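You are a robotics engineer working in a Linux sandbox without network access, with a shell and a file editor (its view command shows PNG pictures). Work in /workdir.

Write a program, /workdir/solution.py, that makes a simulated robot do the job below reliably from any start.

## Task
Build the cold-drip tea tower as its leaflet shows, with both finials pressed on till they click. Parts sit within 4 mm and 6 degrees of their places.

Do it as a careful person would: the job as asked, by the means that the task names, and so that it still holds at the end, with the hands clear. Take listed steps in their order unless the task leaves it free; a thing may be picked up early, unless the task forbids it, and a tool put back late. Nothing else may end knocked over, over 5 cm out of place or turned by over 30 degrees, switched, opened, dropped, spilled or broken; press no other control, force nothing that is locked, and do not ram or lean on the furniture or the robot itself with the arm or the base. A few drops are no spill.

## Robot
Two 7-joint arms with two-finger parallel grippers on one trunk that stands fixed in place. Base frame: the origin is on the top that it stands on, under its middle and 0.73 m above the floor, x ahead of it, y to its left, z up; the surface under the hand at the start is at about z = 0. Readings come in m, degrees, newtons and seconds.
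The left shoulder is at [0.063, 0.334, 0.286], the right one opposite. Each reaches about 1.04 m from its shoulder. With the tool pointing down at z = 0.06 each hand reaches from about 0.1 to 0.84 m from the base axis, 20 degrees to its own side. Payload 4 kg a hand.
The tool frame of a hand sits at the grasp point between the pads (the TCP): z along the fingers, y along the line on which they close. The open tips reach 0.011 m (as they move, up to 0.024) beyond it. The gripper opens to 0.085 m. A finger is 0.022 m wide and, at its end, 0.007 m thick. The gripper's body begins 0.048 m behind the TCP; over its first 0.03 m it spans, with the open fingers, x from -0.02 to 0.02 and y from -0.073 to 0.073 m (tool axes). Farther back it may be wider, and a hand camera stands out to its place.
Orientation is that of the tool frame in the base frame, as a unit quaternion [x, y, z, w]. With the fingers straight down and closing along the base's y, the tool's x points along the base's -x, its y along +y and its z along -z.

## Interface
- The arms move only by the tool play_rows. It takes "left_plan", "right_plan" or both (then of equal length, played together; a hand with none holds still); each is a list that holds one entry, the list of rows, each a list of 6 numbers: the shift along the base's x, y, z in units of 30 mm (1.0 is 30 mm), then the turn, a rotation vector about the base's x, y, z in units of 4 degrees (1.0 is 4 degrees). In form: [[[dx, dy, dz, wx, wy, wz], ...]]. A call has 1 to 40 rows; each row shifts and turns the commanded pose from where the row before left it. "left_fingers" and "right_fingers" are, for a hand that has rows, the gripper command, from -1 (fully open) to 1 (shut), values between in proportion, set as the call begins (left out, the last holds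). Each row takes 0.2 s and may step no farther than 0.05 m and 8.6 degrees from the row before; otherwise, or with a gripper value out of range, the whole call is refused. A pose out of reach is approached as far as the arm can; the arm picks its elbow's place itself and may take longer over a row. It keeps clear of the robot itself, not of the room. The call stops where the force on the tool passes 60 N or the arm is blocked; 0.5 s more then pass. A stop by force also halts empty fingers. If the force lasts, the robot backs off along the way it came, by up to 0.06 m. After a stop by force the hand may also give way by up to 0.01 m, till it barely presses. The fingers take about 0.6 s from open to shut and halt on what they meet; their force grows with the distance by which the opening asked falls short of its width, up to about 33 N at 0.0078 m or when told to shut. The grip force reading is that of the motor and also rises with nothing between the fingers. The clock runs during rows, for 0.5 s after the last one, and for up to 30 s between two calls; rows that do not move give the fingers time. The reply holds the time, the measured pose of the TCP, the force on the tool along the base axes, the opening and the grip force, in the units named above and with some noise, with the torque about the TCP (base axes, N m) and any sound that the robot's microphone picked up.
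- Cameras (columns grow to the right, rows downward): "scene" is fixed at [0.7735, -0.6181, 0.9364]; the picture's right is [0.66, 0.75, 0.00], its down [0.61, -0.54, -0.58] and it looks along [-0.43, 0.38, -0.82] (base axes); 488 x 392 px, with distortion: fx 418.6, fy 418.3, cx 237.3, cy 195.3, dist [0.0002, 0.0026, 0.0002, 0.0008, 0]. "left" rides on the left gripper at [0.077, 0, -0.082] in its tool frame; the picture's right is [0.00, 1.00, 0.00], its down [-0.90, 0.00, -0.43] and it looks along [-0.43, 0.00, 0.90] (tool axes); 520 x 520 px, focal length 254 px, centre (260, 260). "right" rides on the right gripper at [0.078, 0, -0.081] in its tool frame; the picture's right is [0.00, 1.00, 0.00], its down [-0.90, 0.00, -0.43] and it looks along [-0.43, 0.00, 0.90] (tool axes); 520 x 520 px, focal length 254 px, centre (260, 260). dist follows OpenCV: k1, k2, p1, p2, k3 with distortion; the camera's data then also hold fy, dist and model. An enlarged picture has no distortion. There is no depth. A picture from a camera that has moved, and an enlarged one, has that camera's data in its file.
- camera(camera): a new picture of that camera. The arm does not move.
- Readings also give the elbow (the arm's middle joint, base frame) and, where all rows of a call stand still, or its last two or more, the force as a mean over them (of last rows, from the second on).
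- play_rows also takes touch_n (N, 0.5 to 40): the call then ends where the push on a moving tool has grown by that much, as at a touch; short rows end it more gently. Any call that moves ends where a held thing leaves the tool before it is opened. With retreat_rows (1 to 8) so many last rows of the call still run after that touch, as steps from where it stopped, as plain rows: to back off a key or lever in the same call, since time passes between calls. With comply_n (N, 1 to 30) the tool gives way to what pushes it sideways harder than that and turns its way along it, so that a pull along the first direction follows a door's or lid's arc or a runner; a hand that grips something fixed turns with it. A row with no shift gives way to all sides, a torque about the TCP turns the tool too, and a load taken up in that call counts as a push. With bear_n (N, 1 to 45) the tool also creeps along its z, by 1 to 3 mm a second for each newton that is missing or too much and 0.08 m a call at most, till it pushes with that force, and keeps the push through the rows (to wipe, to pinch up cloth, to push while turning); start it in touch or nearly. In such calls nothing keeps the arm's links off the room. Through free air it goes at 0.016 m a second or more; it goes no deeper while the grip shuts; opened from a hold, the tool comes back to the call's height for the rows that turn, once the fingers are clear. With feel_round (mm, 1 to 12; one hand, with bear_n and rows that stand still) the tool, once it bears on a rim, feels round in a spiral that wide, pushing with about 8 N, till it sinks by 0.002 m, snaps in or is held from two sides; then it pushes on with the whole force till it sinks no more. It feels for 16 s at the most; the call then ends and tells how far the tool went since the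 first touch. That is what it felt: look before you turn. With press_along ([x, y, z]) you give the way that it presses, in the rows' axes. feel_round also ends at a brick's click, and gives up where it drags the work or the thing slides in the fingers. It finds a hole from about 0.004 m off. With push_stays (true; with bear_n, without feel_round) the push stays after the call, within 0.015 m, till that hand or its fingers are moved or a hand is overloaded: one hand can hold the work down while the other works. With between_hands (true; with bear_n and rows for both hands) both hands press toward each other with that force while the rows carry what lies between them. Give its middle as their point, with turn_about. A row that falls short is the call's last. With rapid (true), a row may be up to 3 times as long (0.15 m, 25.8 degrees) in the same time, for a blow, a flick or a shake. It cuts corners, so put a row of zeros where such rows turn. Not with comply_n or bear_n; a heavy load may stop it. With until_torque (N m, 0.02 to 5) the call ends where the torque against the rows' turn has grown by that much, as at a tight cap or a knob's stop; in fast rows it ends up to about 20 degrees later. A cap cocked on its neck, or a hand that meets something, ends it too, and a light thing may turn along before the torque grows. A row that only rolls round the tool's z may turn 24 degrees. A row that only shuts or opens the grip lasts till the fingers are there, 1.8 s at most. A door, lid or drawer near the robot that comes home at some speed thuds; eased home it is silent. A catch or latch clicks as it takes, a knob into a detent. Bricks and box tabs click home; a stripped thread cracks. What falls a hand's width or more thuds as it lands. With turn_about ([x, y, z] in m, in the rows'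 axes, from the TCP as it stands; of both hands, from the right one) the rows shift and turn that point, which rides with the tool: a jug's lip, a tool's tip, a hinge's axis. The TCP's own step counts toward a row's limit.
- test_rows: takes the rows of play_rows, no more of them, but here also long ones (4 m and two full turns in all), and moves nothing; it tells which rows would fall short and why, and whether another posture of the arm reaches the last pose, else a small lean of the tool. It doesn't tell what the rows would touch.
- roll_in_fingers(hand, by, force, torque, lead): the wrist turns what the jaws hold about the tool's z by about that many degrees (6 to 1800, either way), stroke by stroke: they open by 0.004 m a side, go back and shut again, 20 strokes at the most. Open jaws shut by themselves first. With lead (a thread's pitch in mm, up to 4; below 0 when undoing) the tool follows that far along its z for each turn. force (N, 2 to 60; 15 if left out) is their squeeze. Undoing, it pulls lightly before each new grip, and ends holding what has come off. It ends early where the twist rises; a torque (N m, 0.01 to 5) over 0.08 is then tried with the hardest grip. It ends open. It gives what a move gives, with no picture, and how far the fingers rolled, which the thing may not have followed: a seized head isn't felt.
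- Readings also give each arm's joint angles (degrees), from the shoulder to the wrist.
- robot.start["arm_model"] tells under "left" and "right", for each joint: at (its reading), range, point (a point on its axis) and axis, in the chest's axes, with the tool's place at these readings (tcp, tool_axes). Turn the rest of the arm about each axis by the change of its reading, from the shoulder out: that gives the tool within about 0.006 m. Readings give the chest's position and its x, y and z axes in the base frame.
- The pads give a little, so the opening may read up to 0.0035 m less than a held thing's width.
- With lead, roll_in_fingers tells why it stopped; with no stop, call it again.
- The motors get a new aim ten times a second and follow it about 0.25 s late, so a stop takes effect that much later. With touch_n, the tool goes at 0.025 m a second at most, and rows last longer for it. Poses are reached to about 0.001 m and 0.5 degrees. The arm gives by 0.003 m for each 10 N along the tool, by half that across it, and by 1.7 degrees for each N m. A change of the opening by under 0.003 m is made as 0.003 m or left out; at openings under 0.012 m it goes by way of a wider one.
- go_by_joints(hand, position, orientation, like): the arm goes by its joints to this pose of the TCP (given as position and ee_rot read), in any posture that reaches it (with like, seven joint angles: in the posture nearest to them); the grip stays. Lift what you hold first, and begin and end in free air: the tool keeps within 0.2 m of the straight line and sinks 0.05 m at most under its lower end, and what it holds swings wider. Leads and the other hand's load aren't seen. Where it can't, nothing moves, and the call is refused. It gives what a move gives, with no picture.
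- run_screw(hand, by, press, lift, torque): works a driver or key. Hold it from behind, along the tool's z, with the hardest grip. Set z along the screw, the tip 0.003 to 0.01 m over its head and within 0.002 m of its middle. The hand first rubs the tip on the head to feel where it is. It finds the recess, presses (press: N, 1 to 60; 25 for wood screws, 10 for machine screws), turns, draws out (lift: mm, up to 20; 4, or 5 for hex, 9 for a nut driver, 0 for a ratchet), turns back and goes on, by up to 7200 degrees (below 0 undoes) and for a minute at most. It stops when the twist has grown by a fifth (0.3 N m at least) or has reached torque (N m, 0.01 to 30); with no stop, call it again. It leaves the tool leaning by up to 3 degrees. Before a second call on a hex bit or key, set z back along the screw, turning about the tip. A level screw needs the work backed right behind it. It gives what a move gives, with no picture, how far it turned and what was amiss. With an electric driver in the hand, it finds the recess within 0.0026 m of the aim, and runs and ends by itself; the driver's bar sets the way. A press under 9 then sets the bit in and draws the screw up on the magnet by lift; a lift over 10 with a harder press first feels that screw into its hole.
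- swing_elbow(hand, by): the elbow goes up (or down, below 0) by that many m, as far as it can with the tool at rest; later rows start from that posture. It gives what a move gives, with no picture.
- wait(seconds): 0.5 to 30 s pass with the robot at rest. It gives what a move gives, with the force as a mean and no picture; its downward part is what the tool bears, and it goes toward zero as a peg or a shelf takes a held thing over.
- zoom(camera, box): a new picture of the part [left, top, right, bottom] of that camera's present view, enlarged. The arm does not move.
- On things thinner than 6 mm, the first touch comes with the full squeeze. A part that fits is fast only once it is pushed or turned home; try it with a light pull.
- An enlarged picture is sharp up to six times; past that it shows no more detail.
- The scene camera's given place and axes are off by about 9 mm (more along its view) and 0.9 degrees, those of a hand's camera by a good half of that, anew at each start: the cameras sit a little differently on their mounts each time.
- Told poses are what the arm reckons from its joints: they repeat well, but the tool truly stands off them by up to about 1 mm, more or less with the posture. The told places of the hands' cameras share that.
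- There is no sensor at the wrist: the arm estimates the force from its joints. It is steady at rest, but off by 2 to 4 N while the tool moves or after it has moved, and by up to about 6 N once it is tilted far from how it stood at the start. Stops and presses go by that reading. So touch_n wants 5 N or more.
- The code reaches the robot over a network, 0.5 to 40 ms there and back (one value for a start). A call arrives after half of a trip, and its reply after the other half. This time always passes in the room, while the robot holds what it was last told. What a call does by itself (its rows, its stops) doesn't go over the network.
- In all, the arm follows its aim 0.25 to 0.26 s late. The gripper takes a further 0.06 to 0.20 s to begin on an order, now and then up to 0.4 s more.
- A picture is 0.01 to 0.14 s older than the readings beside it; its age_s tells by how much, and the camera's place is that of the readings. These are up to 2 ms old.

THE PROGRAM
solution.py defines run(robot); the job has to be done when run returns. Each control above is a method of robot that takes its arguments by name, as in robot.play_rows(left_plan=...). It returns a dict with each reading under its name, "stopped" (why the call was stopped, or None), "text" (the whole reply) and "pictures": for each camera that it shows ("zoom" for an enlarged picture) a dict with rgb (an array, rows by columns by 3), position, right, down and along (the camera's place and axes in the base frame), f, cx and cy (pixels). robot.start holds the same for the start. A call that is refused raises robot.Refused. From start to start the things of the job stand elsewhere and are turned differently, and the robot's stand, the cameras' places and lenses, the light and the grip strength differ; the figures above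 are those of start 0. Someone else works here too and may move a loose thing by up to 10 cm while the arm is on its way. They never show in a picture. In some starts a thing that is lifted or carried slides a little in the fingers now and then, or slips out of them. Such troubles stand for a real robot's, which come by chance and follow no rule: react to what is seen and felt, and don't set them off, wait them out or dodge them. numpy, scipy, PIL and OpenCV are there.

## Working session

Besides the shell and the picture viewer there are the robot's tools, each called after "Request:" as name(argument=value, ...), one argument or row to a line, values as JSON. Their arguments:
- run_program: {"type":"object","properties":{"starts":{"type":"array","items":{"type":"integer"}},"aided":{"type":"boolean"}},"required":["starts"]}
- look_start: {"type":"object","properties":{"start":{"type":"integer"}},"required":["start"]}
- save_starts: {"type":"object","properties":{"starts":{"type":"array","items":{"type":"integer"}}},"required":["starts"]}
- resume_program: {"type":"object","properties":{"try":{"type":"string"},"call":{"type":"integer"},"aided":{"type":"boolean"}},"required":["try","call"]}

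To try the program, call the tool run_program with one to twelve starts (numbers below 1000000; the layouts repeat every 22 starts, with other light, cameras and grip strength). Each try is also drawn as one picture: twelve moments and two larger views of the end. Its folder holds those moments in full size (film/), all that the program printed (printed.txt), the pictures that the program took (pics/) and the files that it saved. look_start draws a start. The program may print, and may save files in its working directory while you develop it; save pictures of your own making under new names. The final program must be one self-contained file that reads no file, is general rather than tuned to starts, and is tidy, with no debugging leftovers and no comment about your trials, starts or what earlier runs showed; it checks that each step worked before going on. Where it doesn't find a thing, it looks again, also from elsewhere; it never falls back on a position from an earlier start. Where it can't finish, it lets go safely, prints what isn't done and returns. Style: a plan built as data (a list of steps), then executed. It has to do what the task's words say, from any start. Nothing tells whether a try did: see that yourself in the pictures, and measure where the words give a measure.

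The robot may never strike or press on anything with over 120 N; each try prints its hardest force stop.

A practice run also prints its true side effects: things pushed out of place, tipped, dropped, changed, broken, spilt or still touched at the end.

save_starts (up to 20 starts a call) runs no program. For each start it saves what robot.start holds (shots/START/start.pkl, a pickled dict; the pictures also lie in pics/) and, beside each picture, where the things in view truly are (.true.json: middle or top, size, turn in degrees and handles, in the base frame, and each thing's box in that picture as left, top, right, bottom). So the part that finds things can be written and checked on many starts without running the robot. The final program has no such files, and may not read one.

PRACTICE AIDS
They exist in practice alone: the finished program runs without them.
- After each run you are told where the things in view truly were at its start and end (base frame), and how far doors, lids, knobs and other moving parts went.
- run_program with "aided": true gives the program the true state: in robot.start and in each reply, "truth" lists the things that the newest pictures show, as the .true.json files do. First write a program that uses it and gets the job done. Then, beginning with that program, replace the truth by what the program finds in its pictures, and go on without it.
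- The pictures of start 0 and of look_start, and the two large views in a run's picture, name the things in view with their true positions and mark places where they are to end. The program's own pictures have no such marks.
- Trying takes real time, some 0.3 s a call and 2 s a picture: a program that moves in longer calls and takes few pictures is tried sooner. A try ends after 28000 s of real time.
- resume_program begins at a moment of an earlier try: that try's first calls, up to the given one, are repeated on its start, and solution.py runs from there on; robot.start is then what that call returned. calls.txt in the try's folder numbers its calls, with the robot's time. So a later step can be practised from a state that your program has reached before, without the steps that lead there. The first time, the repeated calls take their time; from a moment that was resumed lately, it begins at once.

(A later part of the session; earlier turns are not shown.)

Request:
run_program(
  starts=[22,24],
  aided=true,
)

```text
start 22: the program ran to its end; ended at 652 s after 409 calls; force stops 0; side effects: none; picture: runs/019_start22/film.png
truly, at the start (base frame, m): tower base middle [0.293, -0.177, 0.02], turned 139.0 degrees; drip flask middle [0.172, -0.319, 0.04], turned -37.0 degrees; walnut column middle [0.653, -0.323, 0.067], turned 124.0 degrees; brass column middle [0.595, -0.363, 0.059], turned 124.0 degrees; tower shelf middle [0.487, -0.435, 0.021], turned 136.0 degrees; walnut column middle [0.611, -0.261, 0.067], turned 124.0 degrees; brass column middle [0.553, -0.301, 0.059], turned 124.0 degrees; tower shelf middle [0.425, -0.5, 0.021], turned 136.0 degrees; short brew glass middle [0.112, -0.12, 0.032], turned -90.0 degrees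; leaf basket middle [0.209, 0.097, 0.024], turned 168.0 degrees; tall water glass middle [0.361, -0.381, 0.044], turned -46.0 degrees; tank lid middle [0.146, -0.023, 0.009], turned 76.0 degrees; drip needle middle [0.546, -0.227, 0.071], turned 124.0 degrees; tower finial middle [0.445, -0.157, 0.011], turned 50.0 degrees; tower finial middle [0.505, -0.121, 0.011], turned 25.0 degrees; shelf rest middle [0.456, -0.468, 0.008], turned 136.0 degrees
truly, at the end (base frame, m): tower base middle [0.293, -0.177, 0.02], turned 139.0 degrees; drip flask middle [0.294, -0.178, 0.056], turned -48.0 degrees; walnut column middle [0.338, -0.216, 0.083], turned 98.0 degrees; brass column middle [0.338, -0.216, 0.18], turned 98.0 degrees; tower shelf middle [0.294, -0.177, 0.217], turned 139.0 degrees; walnut column middle [0.248, -0.138, 0.083], turned 83.0 degrees; brass column middle [0.248, -0.138, 0.18], turned 143.0 degrees; tower shelf middle [0.294, -0.177, 0.122], turned 139.0 degrees; short brew glass middle [0.295, -0.177, 0.145], turned -55.0 degrees; leaf basket middle [0.295, -0.177, 0.163], turned 127.0 degrees; tall water glass middle [0.293, -0.178, 0.252], turned -58.0 degrees; tank lid middle [0.293, -0.179, 0.299], turned 50.0 degrees; drip needle middle [0.293, -0.178, 0.277], turned 97.0 degrees; tower finial middle [0.248, -0.138, 0.236], turned 61.0 degrees; tower finial middle [0.338, -0.216, 0.236], turned -85.0 degrees; leaflet middle [0.184, -0.623, 0.133], turned 120.0 degrees
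The tower is built.
t 651.9 real 716

start 24: the program ran to its end; ended at 652 s after 412 calls; force stops 0; side effects: none; picture: runs/019_start24/film.png
truly, at the start (base frame, m): tower base middle [0.32, 0.11, 0.02], turned 180.0 degrees; drip flask middle [0.158, 0.264, 0.04], turned -155.0 degrees; walnut column middle [0.685, 0.266, 0.067], turned 178.0 degrees; brass column middle [0.683, 0.196, 0.059], turned 178.0 degrees; tower shelf middle [0.574, 0.087, 0.021], turned 169.0 degrees; walnut column middle [0.61, 0.268, 0.067], turned 178.0 degrees; brass column middle [0.608, 0.198, 0.059], turned 178.0 degrees; tower shelf middle [0.556, -0.001, 0.021], turned 169.0 degrees; short brew glass middle [0.174, -0.105, 0.032], turned -96.0 degrees; leaf basket middle [0.407, 0.232, 0.024], turned -144.0 degrees; tall water glass middle [0.279, -0.018, 0.044], turned 8.0 degrees; tank lid middle [0.305, 0.253, 0.009], turned 11.0 degrees; drip needle middle [0.544, 0.235, 0.071], turned 178.0 degrees; tower finial middle [0.1, 0.088, 0.011], turned 165.0 degrees; tower finial middle [0.411, 0.313, 0.011], turned -131.0 degrees; leaflet middle [0.488, -0.249, 0.133], turned -160.0 degrees
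truly, at the end (base frame, m): tower base middle [0.32, 0.11, 0.02], turned 180.0 degrees; drip flask middle [0.321, 0.111, 0.056], turned -140.0 degrees; walnut column middle [0.38, 0.11, 0.083], turned -137.0 degrees; brass column middle [0.261, 0.11, 0.18], turned -167.0 degrees; tower shelf middle [0.32, 0.11, 0.122], turned -180.0 degrees; walnut column middle [0.26, 0.11, 0.083], turned 132.0 degrees; brass column middle [0.379, 0.11, 0.18], turned -167.0 degrees; tower shelf middle [0.32, 0.11, 0.217], turned -180.0 degrees; short brew glass middle [0.32, 0.111, 0.145], turned -67.0 degrees; leaf basket middle [0.32, 0.111, 0.163], turned -144.0 degrees; tall water glass middle [0.32, 0.11, 0.252], turned 37.0 degrees; tank lid middle [0.32, 0.11, 0.299], turned 6.0 degrees; drip needle middle [0.32, 0.109, 0.277], turned 148.0 degrees; tower finial middle [0.379, 0.11, 0.236], turned -71.0 degrees; tower finial middle [0.261, 0.11, 0.236], turned -168.0 degrees; leaflet middle [0.488, -0.249, 0.133], turned -160.0 degrees
The tower is built.
t 652.4 real 697
```

View /workdir/runs/019_start24/film.png

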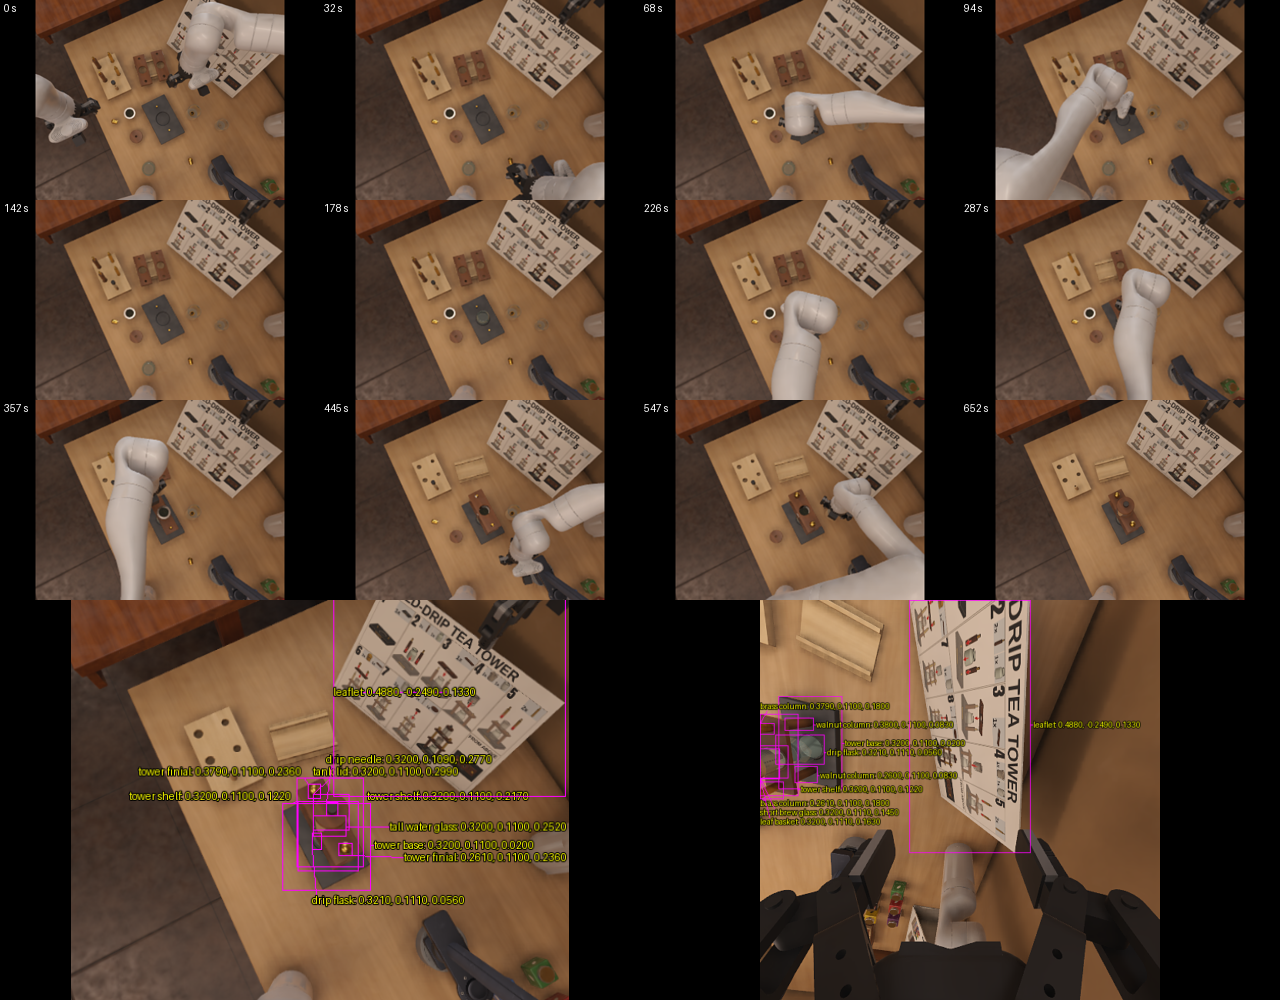

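```bash
cd /workdir/dev; cat ov.py | head -60; python lg.py 019_start24 60 260 | cut -c1-200
```

```text
import sys,glob,pickle,json,time; sys.path.insert(0,'/workdir/dev')
from layouts import *
def corners(b):
    if b.round: P=np.vstack([circle(b.half[0],z,count=32) for z in (-b.half[2],b.half[2])])
    else: P=np.array(list(itertools.product(*[(-h,h) for h in b.half])))
    return placed(b.frame,P)
def draw_blocks(v,im,blocks,col=(0,255,0),k=1):
    for b in blocks:
        P=corners(b); P=P[within(v.frame,P)[:,2]>3]
        if len(P)<3: continue
        uv=np.clip((v.project(P)+0.5)*k-0.5,-3000,3000)
        cv2.polylines(im,[cv2.convexHull((uv*16).astype(np.int32))],True,col,1,cv2.LINE_AA,4)
def old_view(name,st,mount):
    d=pickle.load(open(name+'.pkl','rb')); h='left' if 'left_position' in d['tool'] else 'right'
    a=Arm(h,st); a.read(d['tool']); a.mount=mount; d['rgb']=cv2.imread(name+'.png')[:,:,::-1]; v=View(d,a); v.truth=d['truth']; return v
def sheet(ims,c,fn='/workdir/dev/a.png'):
    ims=list(ims)
    while len(ims)%c: ims.append(ims[0]*0)
    cv2.imwrite(fn,np.vstack([np.hstack(ims[i:i+c]) for i in range(0,len(ims),c)]))
ALL=dict(NAMES); ALL.update({'column rack':RACK,'shelf rest':REST})
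def decode(p): return {**p,'rgb':cv2.imdecode(p['rgb'],1)}
def true_things(T):
    out=[]
    for t in T:
        if t['name'] in ALL:
            k=ALL[t['name']]; c=np.array(t['centre'])*1000.
            f=frame_at(c,t['yaw']+180,t['tilt']) if t['tilt']>30 else frame_at(c,t['yaw'])
            f[:3,3]=c-f[:3,2]*k.height/2
            if k in (RACK,REST): f[2,3]=0
            th=Thing(k,f)
            if not any(o.kind is k and np.linalg.norm(o.foot-th.foot)<8 for o in out): out.append(th)
    return out
def load(run):
    st,log=pickle.load(open(glob.glob(f'/workdir/runs/{run}/log.pkl')[0],'rb'))
    arms={h:Arm(h,st) for h in ('left','right')}; views=[]; T=list(st.get('truth',[])); phase='survey'
    for name,kw,r in log:
        if name=='calib': phase='calib'
        if not isinstance(r,dict): continue
        for a in arms.values():
            if a.name+'_position' in r: a.read(r)
        T+=r.get('truth',[])
        if name in ('camera','zoom') and kw['camera']!='scene':
            v=View(decode(r['pictures']['zoom' if name=='zoom' else kw['camera']]),arms[kw['camera']]); v.phase=phase; v.zoom=name=='zoom'; views.append(v)
    return st,arms,views,true_things(T),T
def vec(f): return np.r_[f[:3,3],Rotation.from_matrix(f[:3,:3]).as_rotvec(degrees=True)]
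def draw_thing(v,im,thing,blocks=[],col=(0,255,0),k=1,off=(0,0)):
    P,_=visible_outline(thing,v.eye,blocks+v.fingers)
    for u in (v.project(P)+0.5)*k-0.5-off:
        if abs(u).max()<5000: cv2.circle(im,tuple((u*16).astype(int).tolist()),12,col,-1,cv2.LINE_AA,4)
def crop(v,thing,S=380,blocks=[],col=(0,255,0),pad=1.25,gain=1.3,others=[]):
    P=placed(thing.frame,surface_points(thing.kind)); u=np.clip(v.project(P),0,520); c=(u.min(0)+u.max(0))/2; w=max((u.max(0)-u.min(0)).max()*pad,10); k=S/w; off=(c+0.5)*k-0.5-S/2
    im=cv2.warpAffine(v.rgb[:,:,::-1].astype("u1"),np.array([[k,0,0.5*k-0.5-off[0]],[0,k,0.5*k-0.5-off[1]]]),(S,S),flags=cv2.INTER_CUBIC)
    im=np.clip(im*float(gain),0,255).astype('u1').copy()
    if col: draw_thing(v,im,thing,blocks,col,k,off)
    for o,c2 in others: draw_thing(v,im,o,blocks,c2,k,off)
    return im
np.set_printoptions(suppress=True,precision=2,linewidth=200)
60 zoom right [113, 0, 418, 305]
62 play r 8 {'fingers': -1.0} t81 [379.2  95.7 168.1 159.4  -0.2] o85.2 f [-0.  0.  1.] q3 -26  
63 camera right 
65 zoom right [85, 0, 390, 305]
67    fit calibrate base 1 q 0.48 [-2.9 -4.6  0. ] [0.  0.  2.3]
68    fit calibrate base 1 q 0.81 [-0.  0.  0.] [0. 0. 0.]
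69 play r 23  t87 [ 428.8 -238.9  430.6   13.8   -0.2] o85.2 f [-2.  1. -1.] q3 5  
70 play l 31 {'fingers': -1.0} t94 [365.6 148.6 166.6 219.9   0.1] o85.2 f [0. 1. 0.] q3 -51  
71 camera left 
73 zoom left [110, 0, 435, 325]
75 play l 12 {'fingers': -1.0} t97 [320.1 217.9 165.8 269.6 -14.8] o85.2 f [-2.  2.  3.] q3 -53  
76 camera left 
78 zoom left [115, 0, 406, 291]
80 play l 10 {'fingers': -1.0} t100 [273.9 150.4 288.7 -40.   -0.2] o85.2 f [-0.  0.  0.] q3 -69  
81 go_b l 0  t104 [273.8 150.7 289.1 -40.2  -0.4] o85.2 f [-2.  1.  2.] q3 -5  
82 camera left 
84 zoom left [136, 15, 376, 255]
86 play l 9 {'fingers': -1.0} t106 [361.8 118.4 193.1  10.   30. ] o85.2 f [1. 0. 2.] q3 7  
87 camera left 
89 zoom left [150, 0, 417, 267]
91 play l 11 {'fingers': -1.0} t109 [289.4  58.8 167.5  59.9   0.1] o85.2 f [-1. -0.  1.] q3 32  
92 camera left 
94 zoom left [91, 0, 429, 338]
96    fit calibrate base 1 q 0.36 [3.  0.2 0. ] [0.  0.  0.5]
97    fit calibrate base 1 q 0.74 [-0.  0.  0.] [0. 0. 0.]
98 ## search 
99 ## seat panel 2: seat the flask
100 ## pick 
101 go_b l 0  t133 [289.6  59.  167.4  59.7   0. ] o85.2 f [-0.  1.  1.] q3 0  
102 play l 26  t139 [222.1 674.7 429.7  64.9  -0.1] o85.2 f [-1. -0.  1.] q3 39  
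103 go_b l 0  t142 [222.7 674.7 429.7  65.   -0.2] o85.2 f [-1. -0.  2.] q3 2  
104 play r 22 {'fingers': -0.79} t147 [159.8 265.1 159.7 -14.7  30.1] o76.0 f [-1.  1.  1.] q3 -8  
105 zoom right [168, 76, 340, 248]
107    fit sight flask 1 q 0.65 [ 0. -1.  0.] [0. 0. 0.]
108 play r 8 {'touch_n': 8} t150 [160.2 263.  125.2 -14.8  30.2] o76.0 f [-1.  0.  1.] q3 -8  
109 zoom right [164, 109, 341, 286]
111    fit sight flask 1 q 0.66 [-0. -0.  0.] [0. 0. 0.]
112 play r 1  t150 [160.  263.1 125.2 -14.8  30. ] o76.0 f [-1.  0.  1.] q3 -8  
113 play r 15 {'touch_n': 8} t154 [160.  262.9  54.4 -15.3  30.2] o76.0 f [-1.  1.  1.] q3 -9  
114 zoom right [136, 190, 365, 419]
116    fit sight flask 1 q 0.64 [-0.3 -0.1  0. ] [0. 0. 0.]
117 play r 1  t155 [159.9 262.9  54.5 -15.3  30.2] o76.0 f [-1.  1.  1.] q3 -9  
118 play r 1 {'fingers': 1.0} t156 [160.  263.1  54.7 -15.3  30.1] o56.8 f [-1.  1.  1.] q3 -9  
119 play r 8  t158 [159.  262.9 125.2 -15.2  30.1] o56.8 f [-0.  2. -1.] q3 -8  
120 ## line_up 
121 play r 21  t163 [324.9 143.9 126.7  -0.4  30. ] o56.8 f [-0.  1. -0.] q3 -5  
122 zoom right [142, 0, 519, 377]
124    fit sight_tower base 1 q 0.84 [-1.   2.3  0. ] [0.  0.  0.2]
125 play r 11  t166 [324.2  73.4 117.5  -0.4  30. ] o56.8 f [-1. -1. -0.] q3 -5  
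126 zoom right [0, 0, 335, 335]
128    fit sight_tower base 1 q 0.77 [0.2 0.1 0.5] [ 0.   0.  -0.2]
129 play r 3  t167 [323.7 111.3 102.2  -0.2  30.2] o56.8 f [-2. -1. -1.] q3 -5  
130 zoom right [19, 0, 471, 452]
132    fit sight_tower base 1 q 0.79 [ 0.  -0.1 -0.1] [0. 0. 0.]
133 zoom right [114, 141, 388, 415]
135    fit fit_held flask 1 q 0.59 [-0.  -0.1  0. ] [-0.  0.  0.]
136    fit fit_held flask 1 q 0.68 [-0.  -0.1  0.5] [-0.  0.  0.]
137    fit fit_held flask 1 q 0.68 [ 0.  -0.1  0.5] [-0.  0.  0.]
138    fit fit_held flask 1 q 0.70 [-0.4 -0.1  0.3] [-0.  -0.1 -0. ]
139    fit line_up base 1 q 0.74 [ 0.  -0.1  0. ] [0.  0.  0.1]
140 play r 1  t169 [323.7 111.2  87.5  -0.4  30.1] o56.8 f [-1.  0.  0.] q3 -5  
141 ## lower 
142 play r 8 {'touch_n': 8} t171 [323.3 110.9  70.8  -0.2  30.2] o56.8 f [-1. -1.  0.] q3 -5 stopped in row 8 (right hand): the force on the to 
143 ## let_go 
144 play r 1 {'fingers': -0.79} t172 [323.3 110.9  70.7  -0.2  30.2] o76.0 f [-1. -0.  0.] q3 -5  
145 play r 7  t174 [323.4 111.2 131.   -0.4  30.1] o76.0 f [-1.  0. -0.] q3 -6  
146 zoom right [156, 113, 350, 307]
148    fit inspect flask 1 q 0.66 [1.4 0.2 0. ] [0. 0. 0.]
149 ## seat panel 2: seat the walnut column (first)
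150 ## pick 
151 play r 18  t178 [ 428.6 -238.8  431.1   14.1   -0.2] o76.0 f [-1. -1. -1.] q3 1  
152 play l 25 {'fingers': 0.11} t184 [685.2 264.1 172.4 -44.9   0.1] o37.6 f [-0. -0.  0.] q3 -23  
153 zoom left [201, 204, 316, 319]
155    fit sight walnut column 1 q 0.91 [1.2 2.  0. ] [0. 0. 0.]
156 camera left 
158    fit check_neighbours brass column 1 q 0.71 [ 1.2 -0.   0. ] [0. 0. 0.]
159    fit check_neighbours brass column 1 q 0.81 [ 0.6 -1.9  0. ] [0. 0. 0.]
160    fit check_neighbours drip needle 1 q 0.46 [-1.2  1.9  0. ] [0. 0. 0.]
161 play l 1 {'touch_n': 8} t185 [686.3 265.9 172.7 -44.9  -0.1] o37.6 f [-1. -1. -0.] q3 -23  
162 zoom left [208, 210, 309, 311]
164    fit sight walnut column 1 q 0.90 [-0.1 -0.5  0. ] [0. 0. 0.]
165 play l 1  t186 [686.3 265.7 172.7 -44.9  -0.1] o37.6 f [-1. -1. -0.] q3 -23  
166 play l 16 {'touch_n': 8} t190 [686.8 266.2  96.1 -44.8  -0.1] o37.6 f [0. 0. 2.] q3 -24  
167 zoom left [159, 240, 366, 447]
169    fit sight walnut column 1 q 0.67 [ 0.1 -0.   0. ] [0. 0. 0.]
170 play l 1  t190 [686.7 266.1  95.9 -44.9  -0.1] o37.6 f [0. 0. 2.] q3 -24  
171 play l 1 {'fingers': 1.0} t192 [686.7 266.1  95.9 -44.9  -0.1] o19.6 f [0. 0. 2.] q3 -24  
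172 play l 8  t194 [686.6 265.5 173.5 -44.9  -0.1] o19.6 f [-1.  0. -1.] q3 -24  
173 ## line_up 
174 play l 17  t198 [379.3 145.3 211.6  -0.5  -0.3] o19.6 f [-0.  0. -2.] q3 -22  
175 zoom left [204, 170, 377, 343]
177    fit sight_tower base 2 q 0.75 [ 0.6 -1.8 -0. ] [ 0.   0.  -0.1]
178 play l 7  t200 [379.2  75.3 169.7   0.    0. ] o19.6 f [ 0. -1.  0.] q3 -21  
179 zoom left [125, 178, 312, 365]
181    fit sight_tower base 2 q 0.75 [0.3 0.1 0.2] [ 0.  0. -0.]
182 play l 3  t201 [380.7 109.7 155.3  -0.1   0.1] o19.6 f [0. 1. 0.] q3 -21  
183 zoom left [160, 183, 357, 380]
185    fit sight_tower base 2 q 0.75 [-0.3  0.1 -0.1] [0. 0. 0.]
186 zoom left [150, 221, 372, 443]
188    fit fit_held walnut column 1 q 0.75 [-0.  -0.5  0. ] [-0.  0.  0.]
189    fit fit_held walnut column 1 q 0.76 [-0.  -0.5  0.1] [-0.  0.  0.]
190    fit fit_held walnut column 1 q 0.76 [-0.  -0.5  0.1] [-0.  0.  0.]
191    fit fit_held walnut column 1 q 0.83 [-1.4 -0.5 -1.5] [-0.  -0.7  0. ]
192    fit line_up base 1 q 0.78 [0. 0. 0.] [0. 0. 0.]
193 play l 1  t202 [379.6 110.3 140.7  -0.6   0. ] o19.6 f [-1.  1. -0.] q3 -20  
194 ## lower 
195 play l 11 {'touch_n': 8} t205 [380.7 110.  112.4  -0.5  -0.5] o19.6 f [1. 1. 1.] q3 -18 stopped in row 11 (left hand): the force on the to 
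196 ## let_go 
197 play l 1 {'fingers': 0.11} t206 [379.8 110.5 112.2  -0.5  -0.5] o38.4 f [1. 0. 0.] q3 -18  
198 play l 7  t208 [379.8 109.7 179.9  -0.5  -0.5] o38.4 f [ 1. -0.  0.] q3 -21  
199 zoom left [203, 211, 316, 324]
201    fit inspect walnut column 1 q 0.87 [0.3 0.  0. ] [0. 0. 0.]
202 ## seat panel 2: seat the walnut column (second)
203 ## pick 
204 play l 15 {'fingers': 0.11} t212 [611.1 267.  173.1  45.3   0.1] o38.4 f [-1. -0.  0.] q3 -6  
205 zoom left [202, 205, 316, 319]
207    fit sight walnut column 1 q 0.88 [0.2 1.6 0. ] [0. 0. 0.]
208 camera left 
210    fit check_neighbours brass column 1 q 0.76 [0.8 1.9 0. ] [0. 0. 0.]
211    fit check_neighbours drip needle 1 q 0.51 [0.8 3.3 0. ] [0. 0. 0.]
212 play l 1 {'touch_n': 8} t213 [611.3 267.6 173.   45.3   0.1] o38.4 f [-1. -1.  0.] q3 -6  
213 zoom left [207, 210, 308, 311]
215    fit sight walnut column 1 q 0.90 [-0.   0.4  0. ] [0. 0. 0.]
216 play l 1  t214 [610.3 268.1 172.7  45.3   0.1] o38.4 f [ 0. -1.  0.] q3 -6  
217 play l 16 {'touch_n': 8} t217 [611.  267.6  95.8  45.    0.2] o38.4 f [-3.  1.  1.] q3 -5  
218 zoom left [156, 239, 365, 448]
220    fit sight walnut column 1 q 0.87 [-0.1 -0.1  0. ] [0. 0. 0.]
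221 play l 1  t218 [610.9 268.   95.9  45.    0.2] o38.4 f [-3.  2.  2.] q3 -5  
222 play l 1 {'fingers': 1.0} t219 [611.  268.   96.   45.    0.1] o19.6 f [-3.  1.  2.] q3 -5  
223 play l 8  t221 [611.  267.9 172.8  45.    0.1] o19.6 f [-2.  0. -1.] q3 -5  
224 ## line_up 
225 play l 20  t226 [259.5 145.1 259.4  -0.6   0. ] o19.6 f [-2.  1.  0.] q3 -23  
226 zoom left [187, 39, 395, 247]
228    fit sight_tower base 3 q 0.78 [-0.8 -1.6  0. ] [ 0.   0.  -0.5]
229 play l 7  t228 [259.7  74.3 170.   -0.5   0.1] o19.6 f [ 0. -0.  0.] q3 -26  
230 zoom left [69, 0, 347, 278]
232    fit sight_tower base 3 q 0.63 [ 0.2 -0.3 -0.6] [0.  0.  0.1]
233 play l 3  t229 [259.9 108.9 154.5  -0.5   0.1] o19.6 f [-1. -0. -0.] q3 -26  
234 zoom left [117, 0, 401, 284]
236    fit sight_tower base 3 q 0.56 [ 0.4  0.2 -1.7] [ 0.   0.  -0.4]
237 zoom left [150, 220, 373, 443]
239    fit fit_held walnut column 1 q 0.82 [-0.  -0.5  0. ] [-0.  0. -0.]
240    fit fit_held walnut column 1 q 0.85 [-0.  -0.5 -0.5] [-0.  0. -0.]
241    fit fit_held walnut column 1 q 0.85 [-0.  -0.5 -0.5] [-0.  0. -0.]
242    fit fit_held walnut column 1 q 0.87 [-0.  -0.5 -1.1] [ 0.  -0.5 -0. ]
243    fit line_up base 1 q 0.56 [0.  0.4 0. ] [0.  0.  0.3]
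244 play l 1  t231 [259.7 109.7 138.9  -0.6   0.2] o19.6 f [-2. -1.  1.] q3 -25  
245 ## lower 
246 play l 11 {'touch_n': 8} t233 [259.9 109.4 112.2  -1.    0.1] o19.6 f [-0. -1.  2.] q3 -23 stopped in row 11 (left hand): the force on the to 
247 ## let_go 
248 play l 1 {'fingers': 0.11} t234 [259.8 109.4 112.1  -1.    0.1] o38.4 f [-0. -1.  1.] q3 -23  
249 play l 7  t236 [260.1 109.9 179.5  -1.    0.1] o38.4 f [-1.  1. -1.] q3 -26  
250 zoom left [204, 209, 317, 322]
252    fit inspect walnut column 1 q 0.91 [0.  0.1 0. ] [0. 0. 0.]
253 ## seat panel 3: seat the shelf
254 ## pick 
255 play l 16 {'fingers': -0.74} t241 [573.   86.6 159.6 -11.    0.3] o74.4 f [-2. -0.  1.] q3 -20  
256 zoom left [159, 126, 354, 321]
258    fit sight shelf 1 q 0.90 [ 1.3 -1.   0. ] [ 0.   0.  -0.3]
259 camera left 
```

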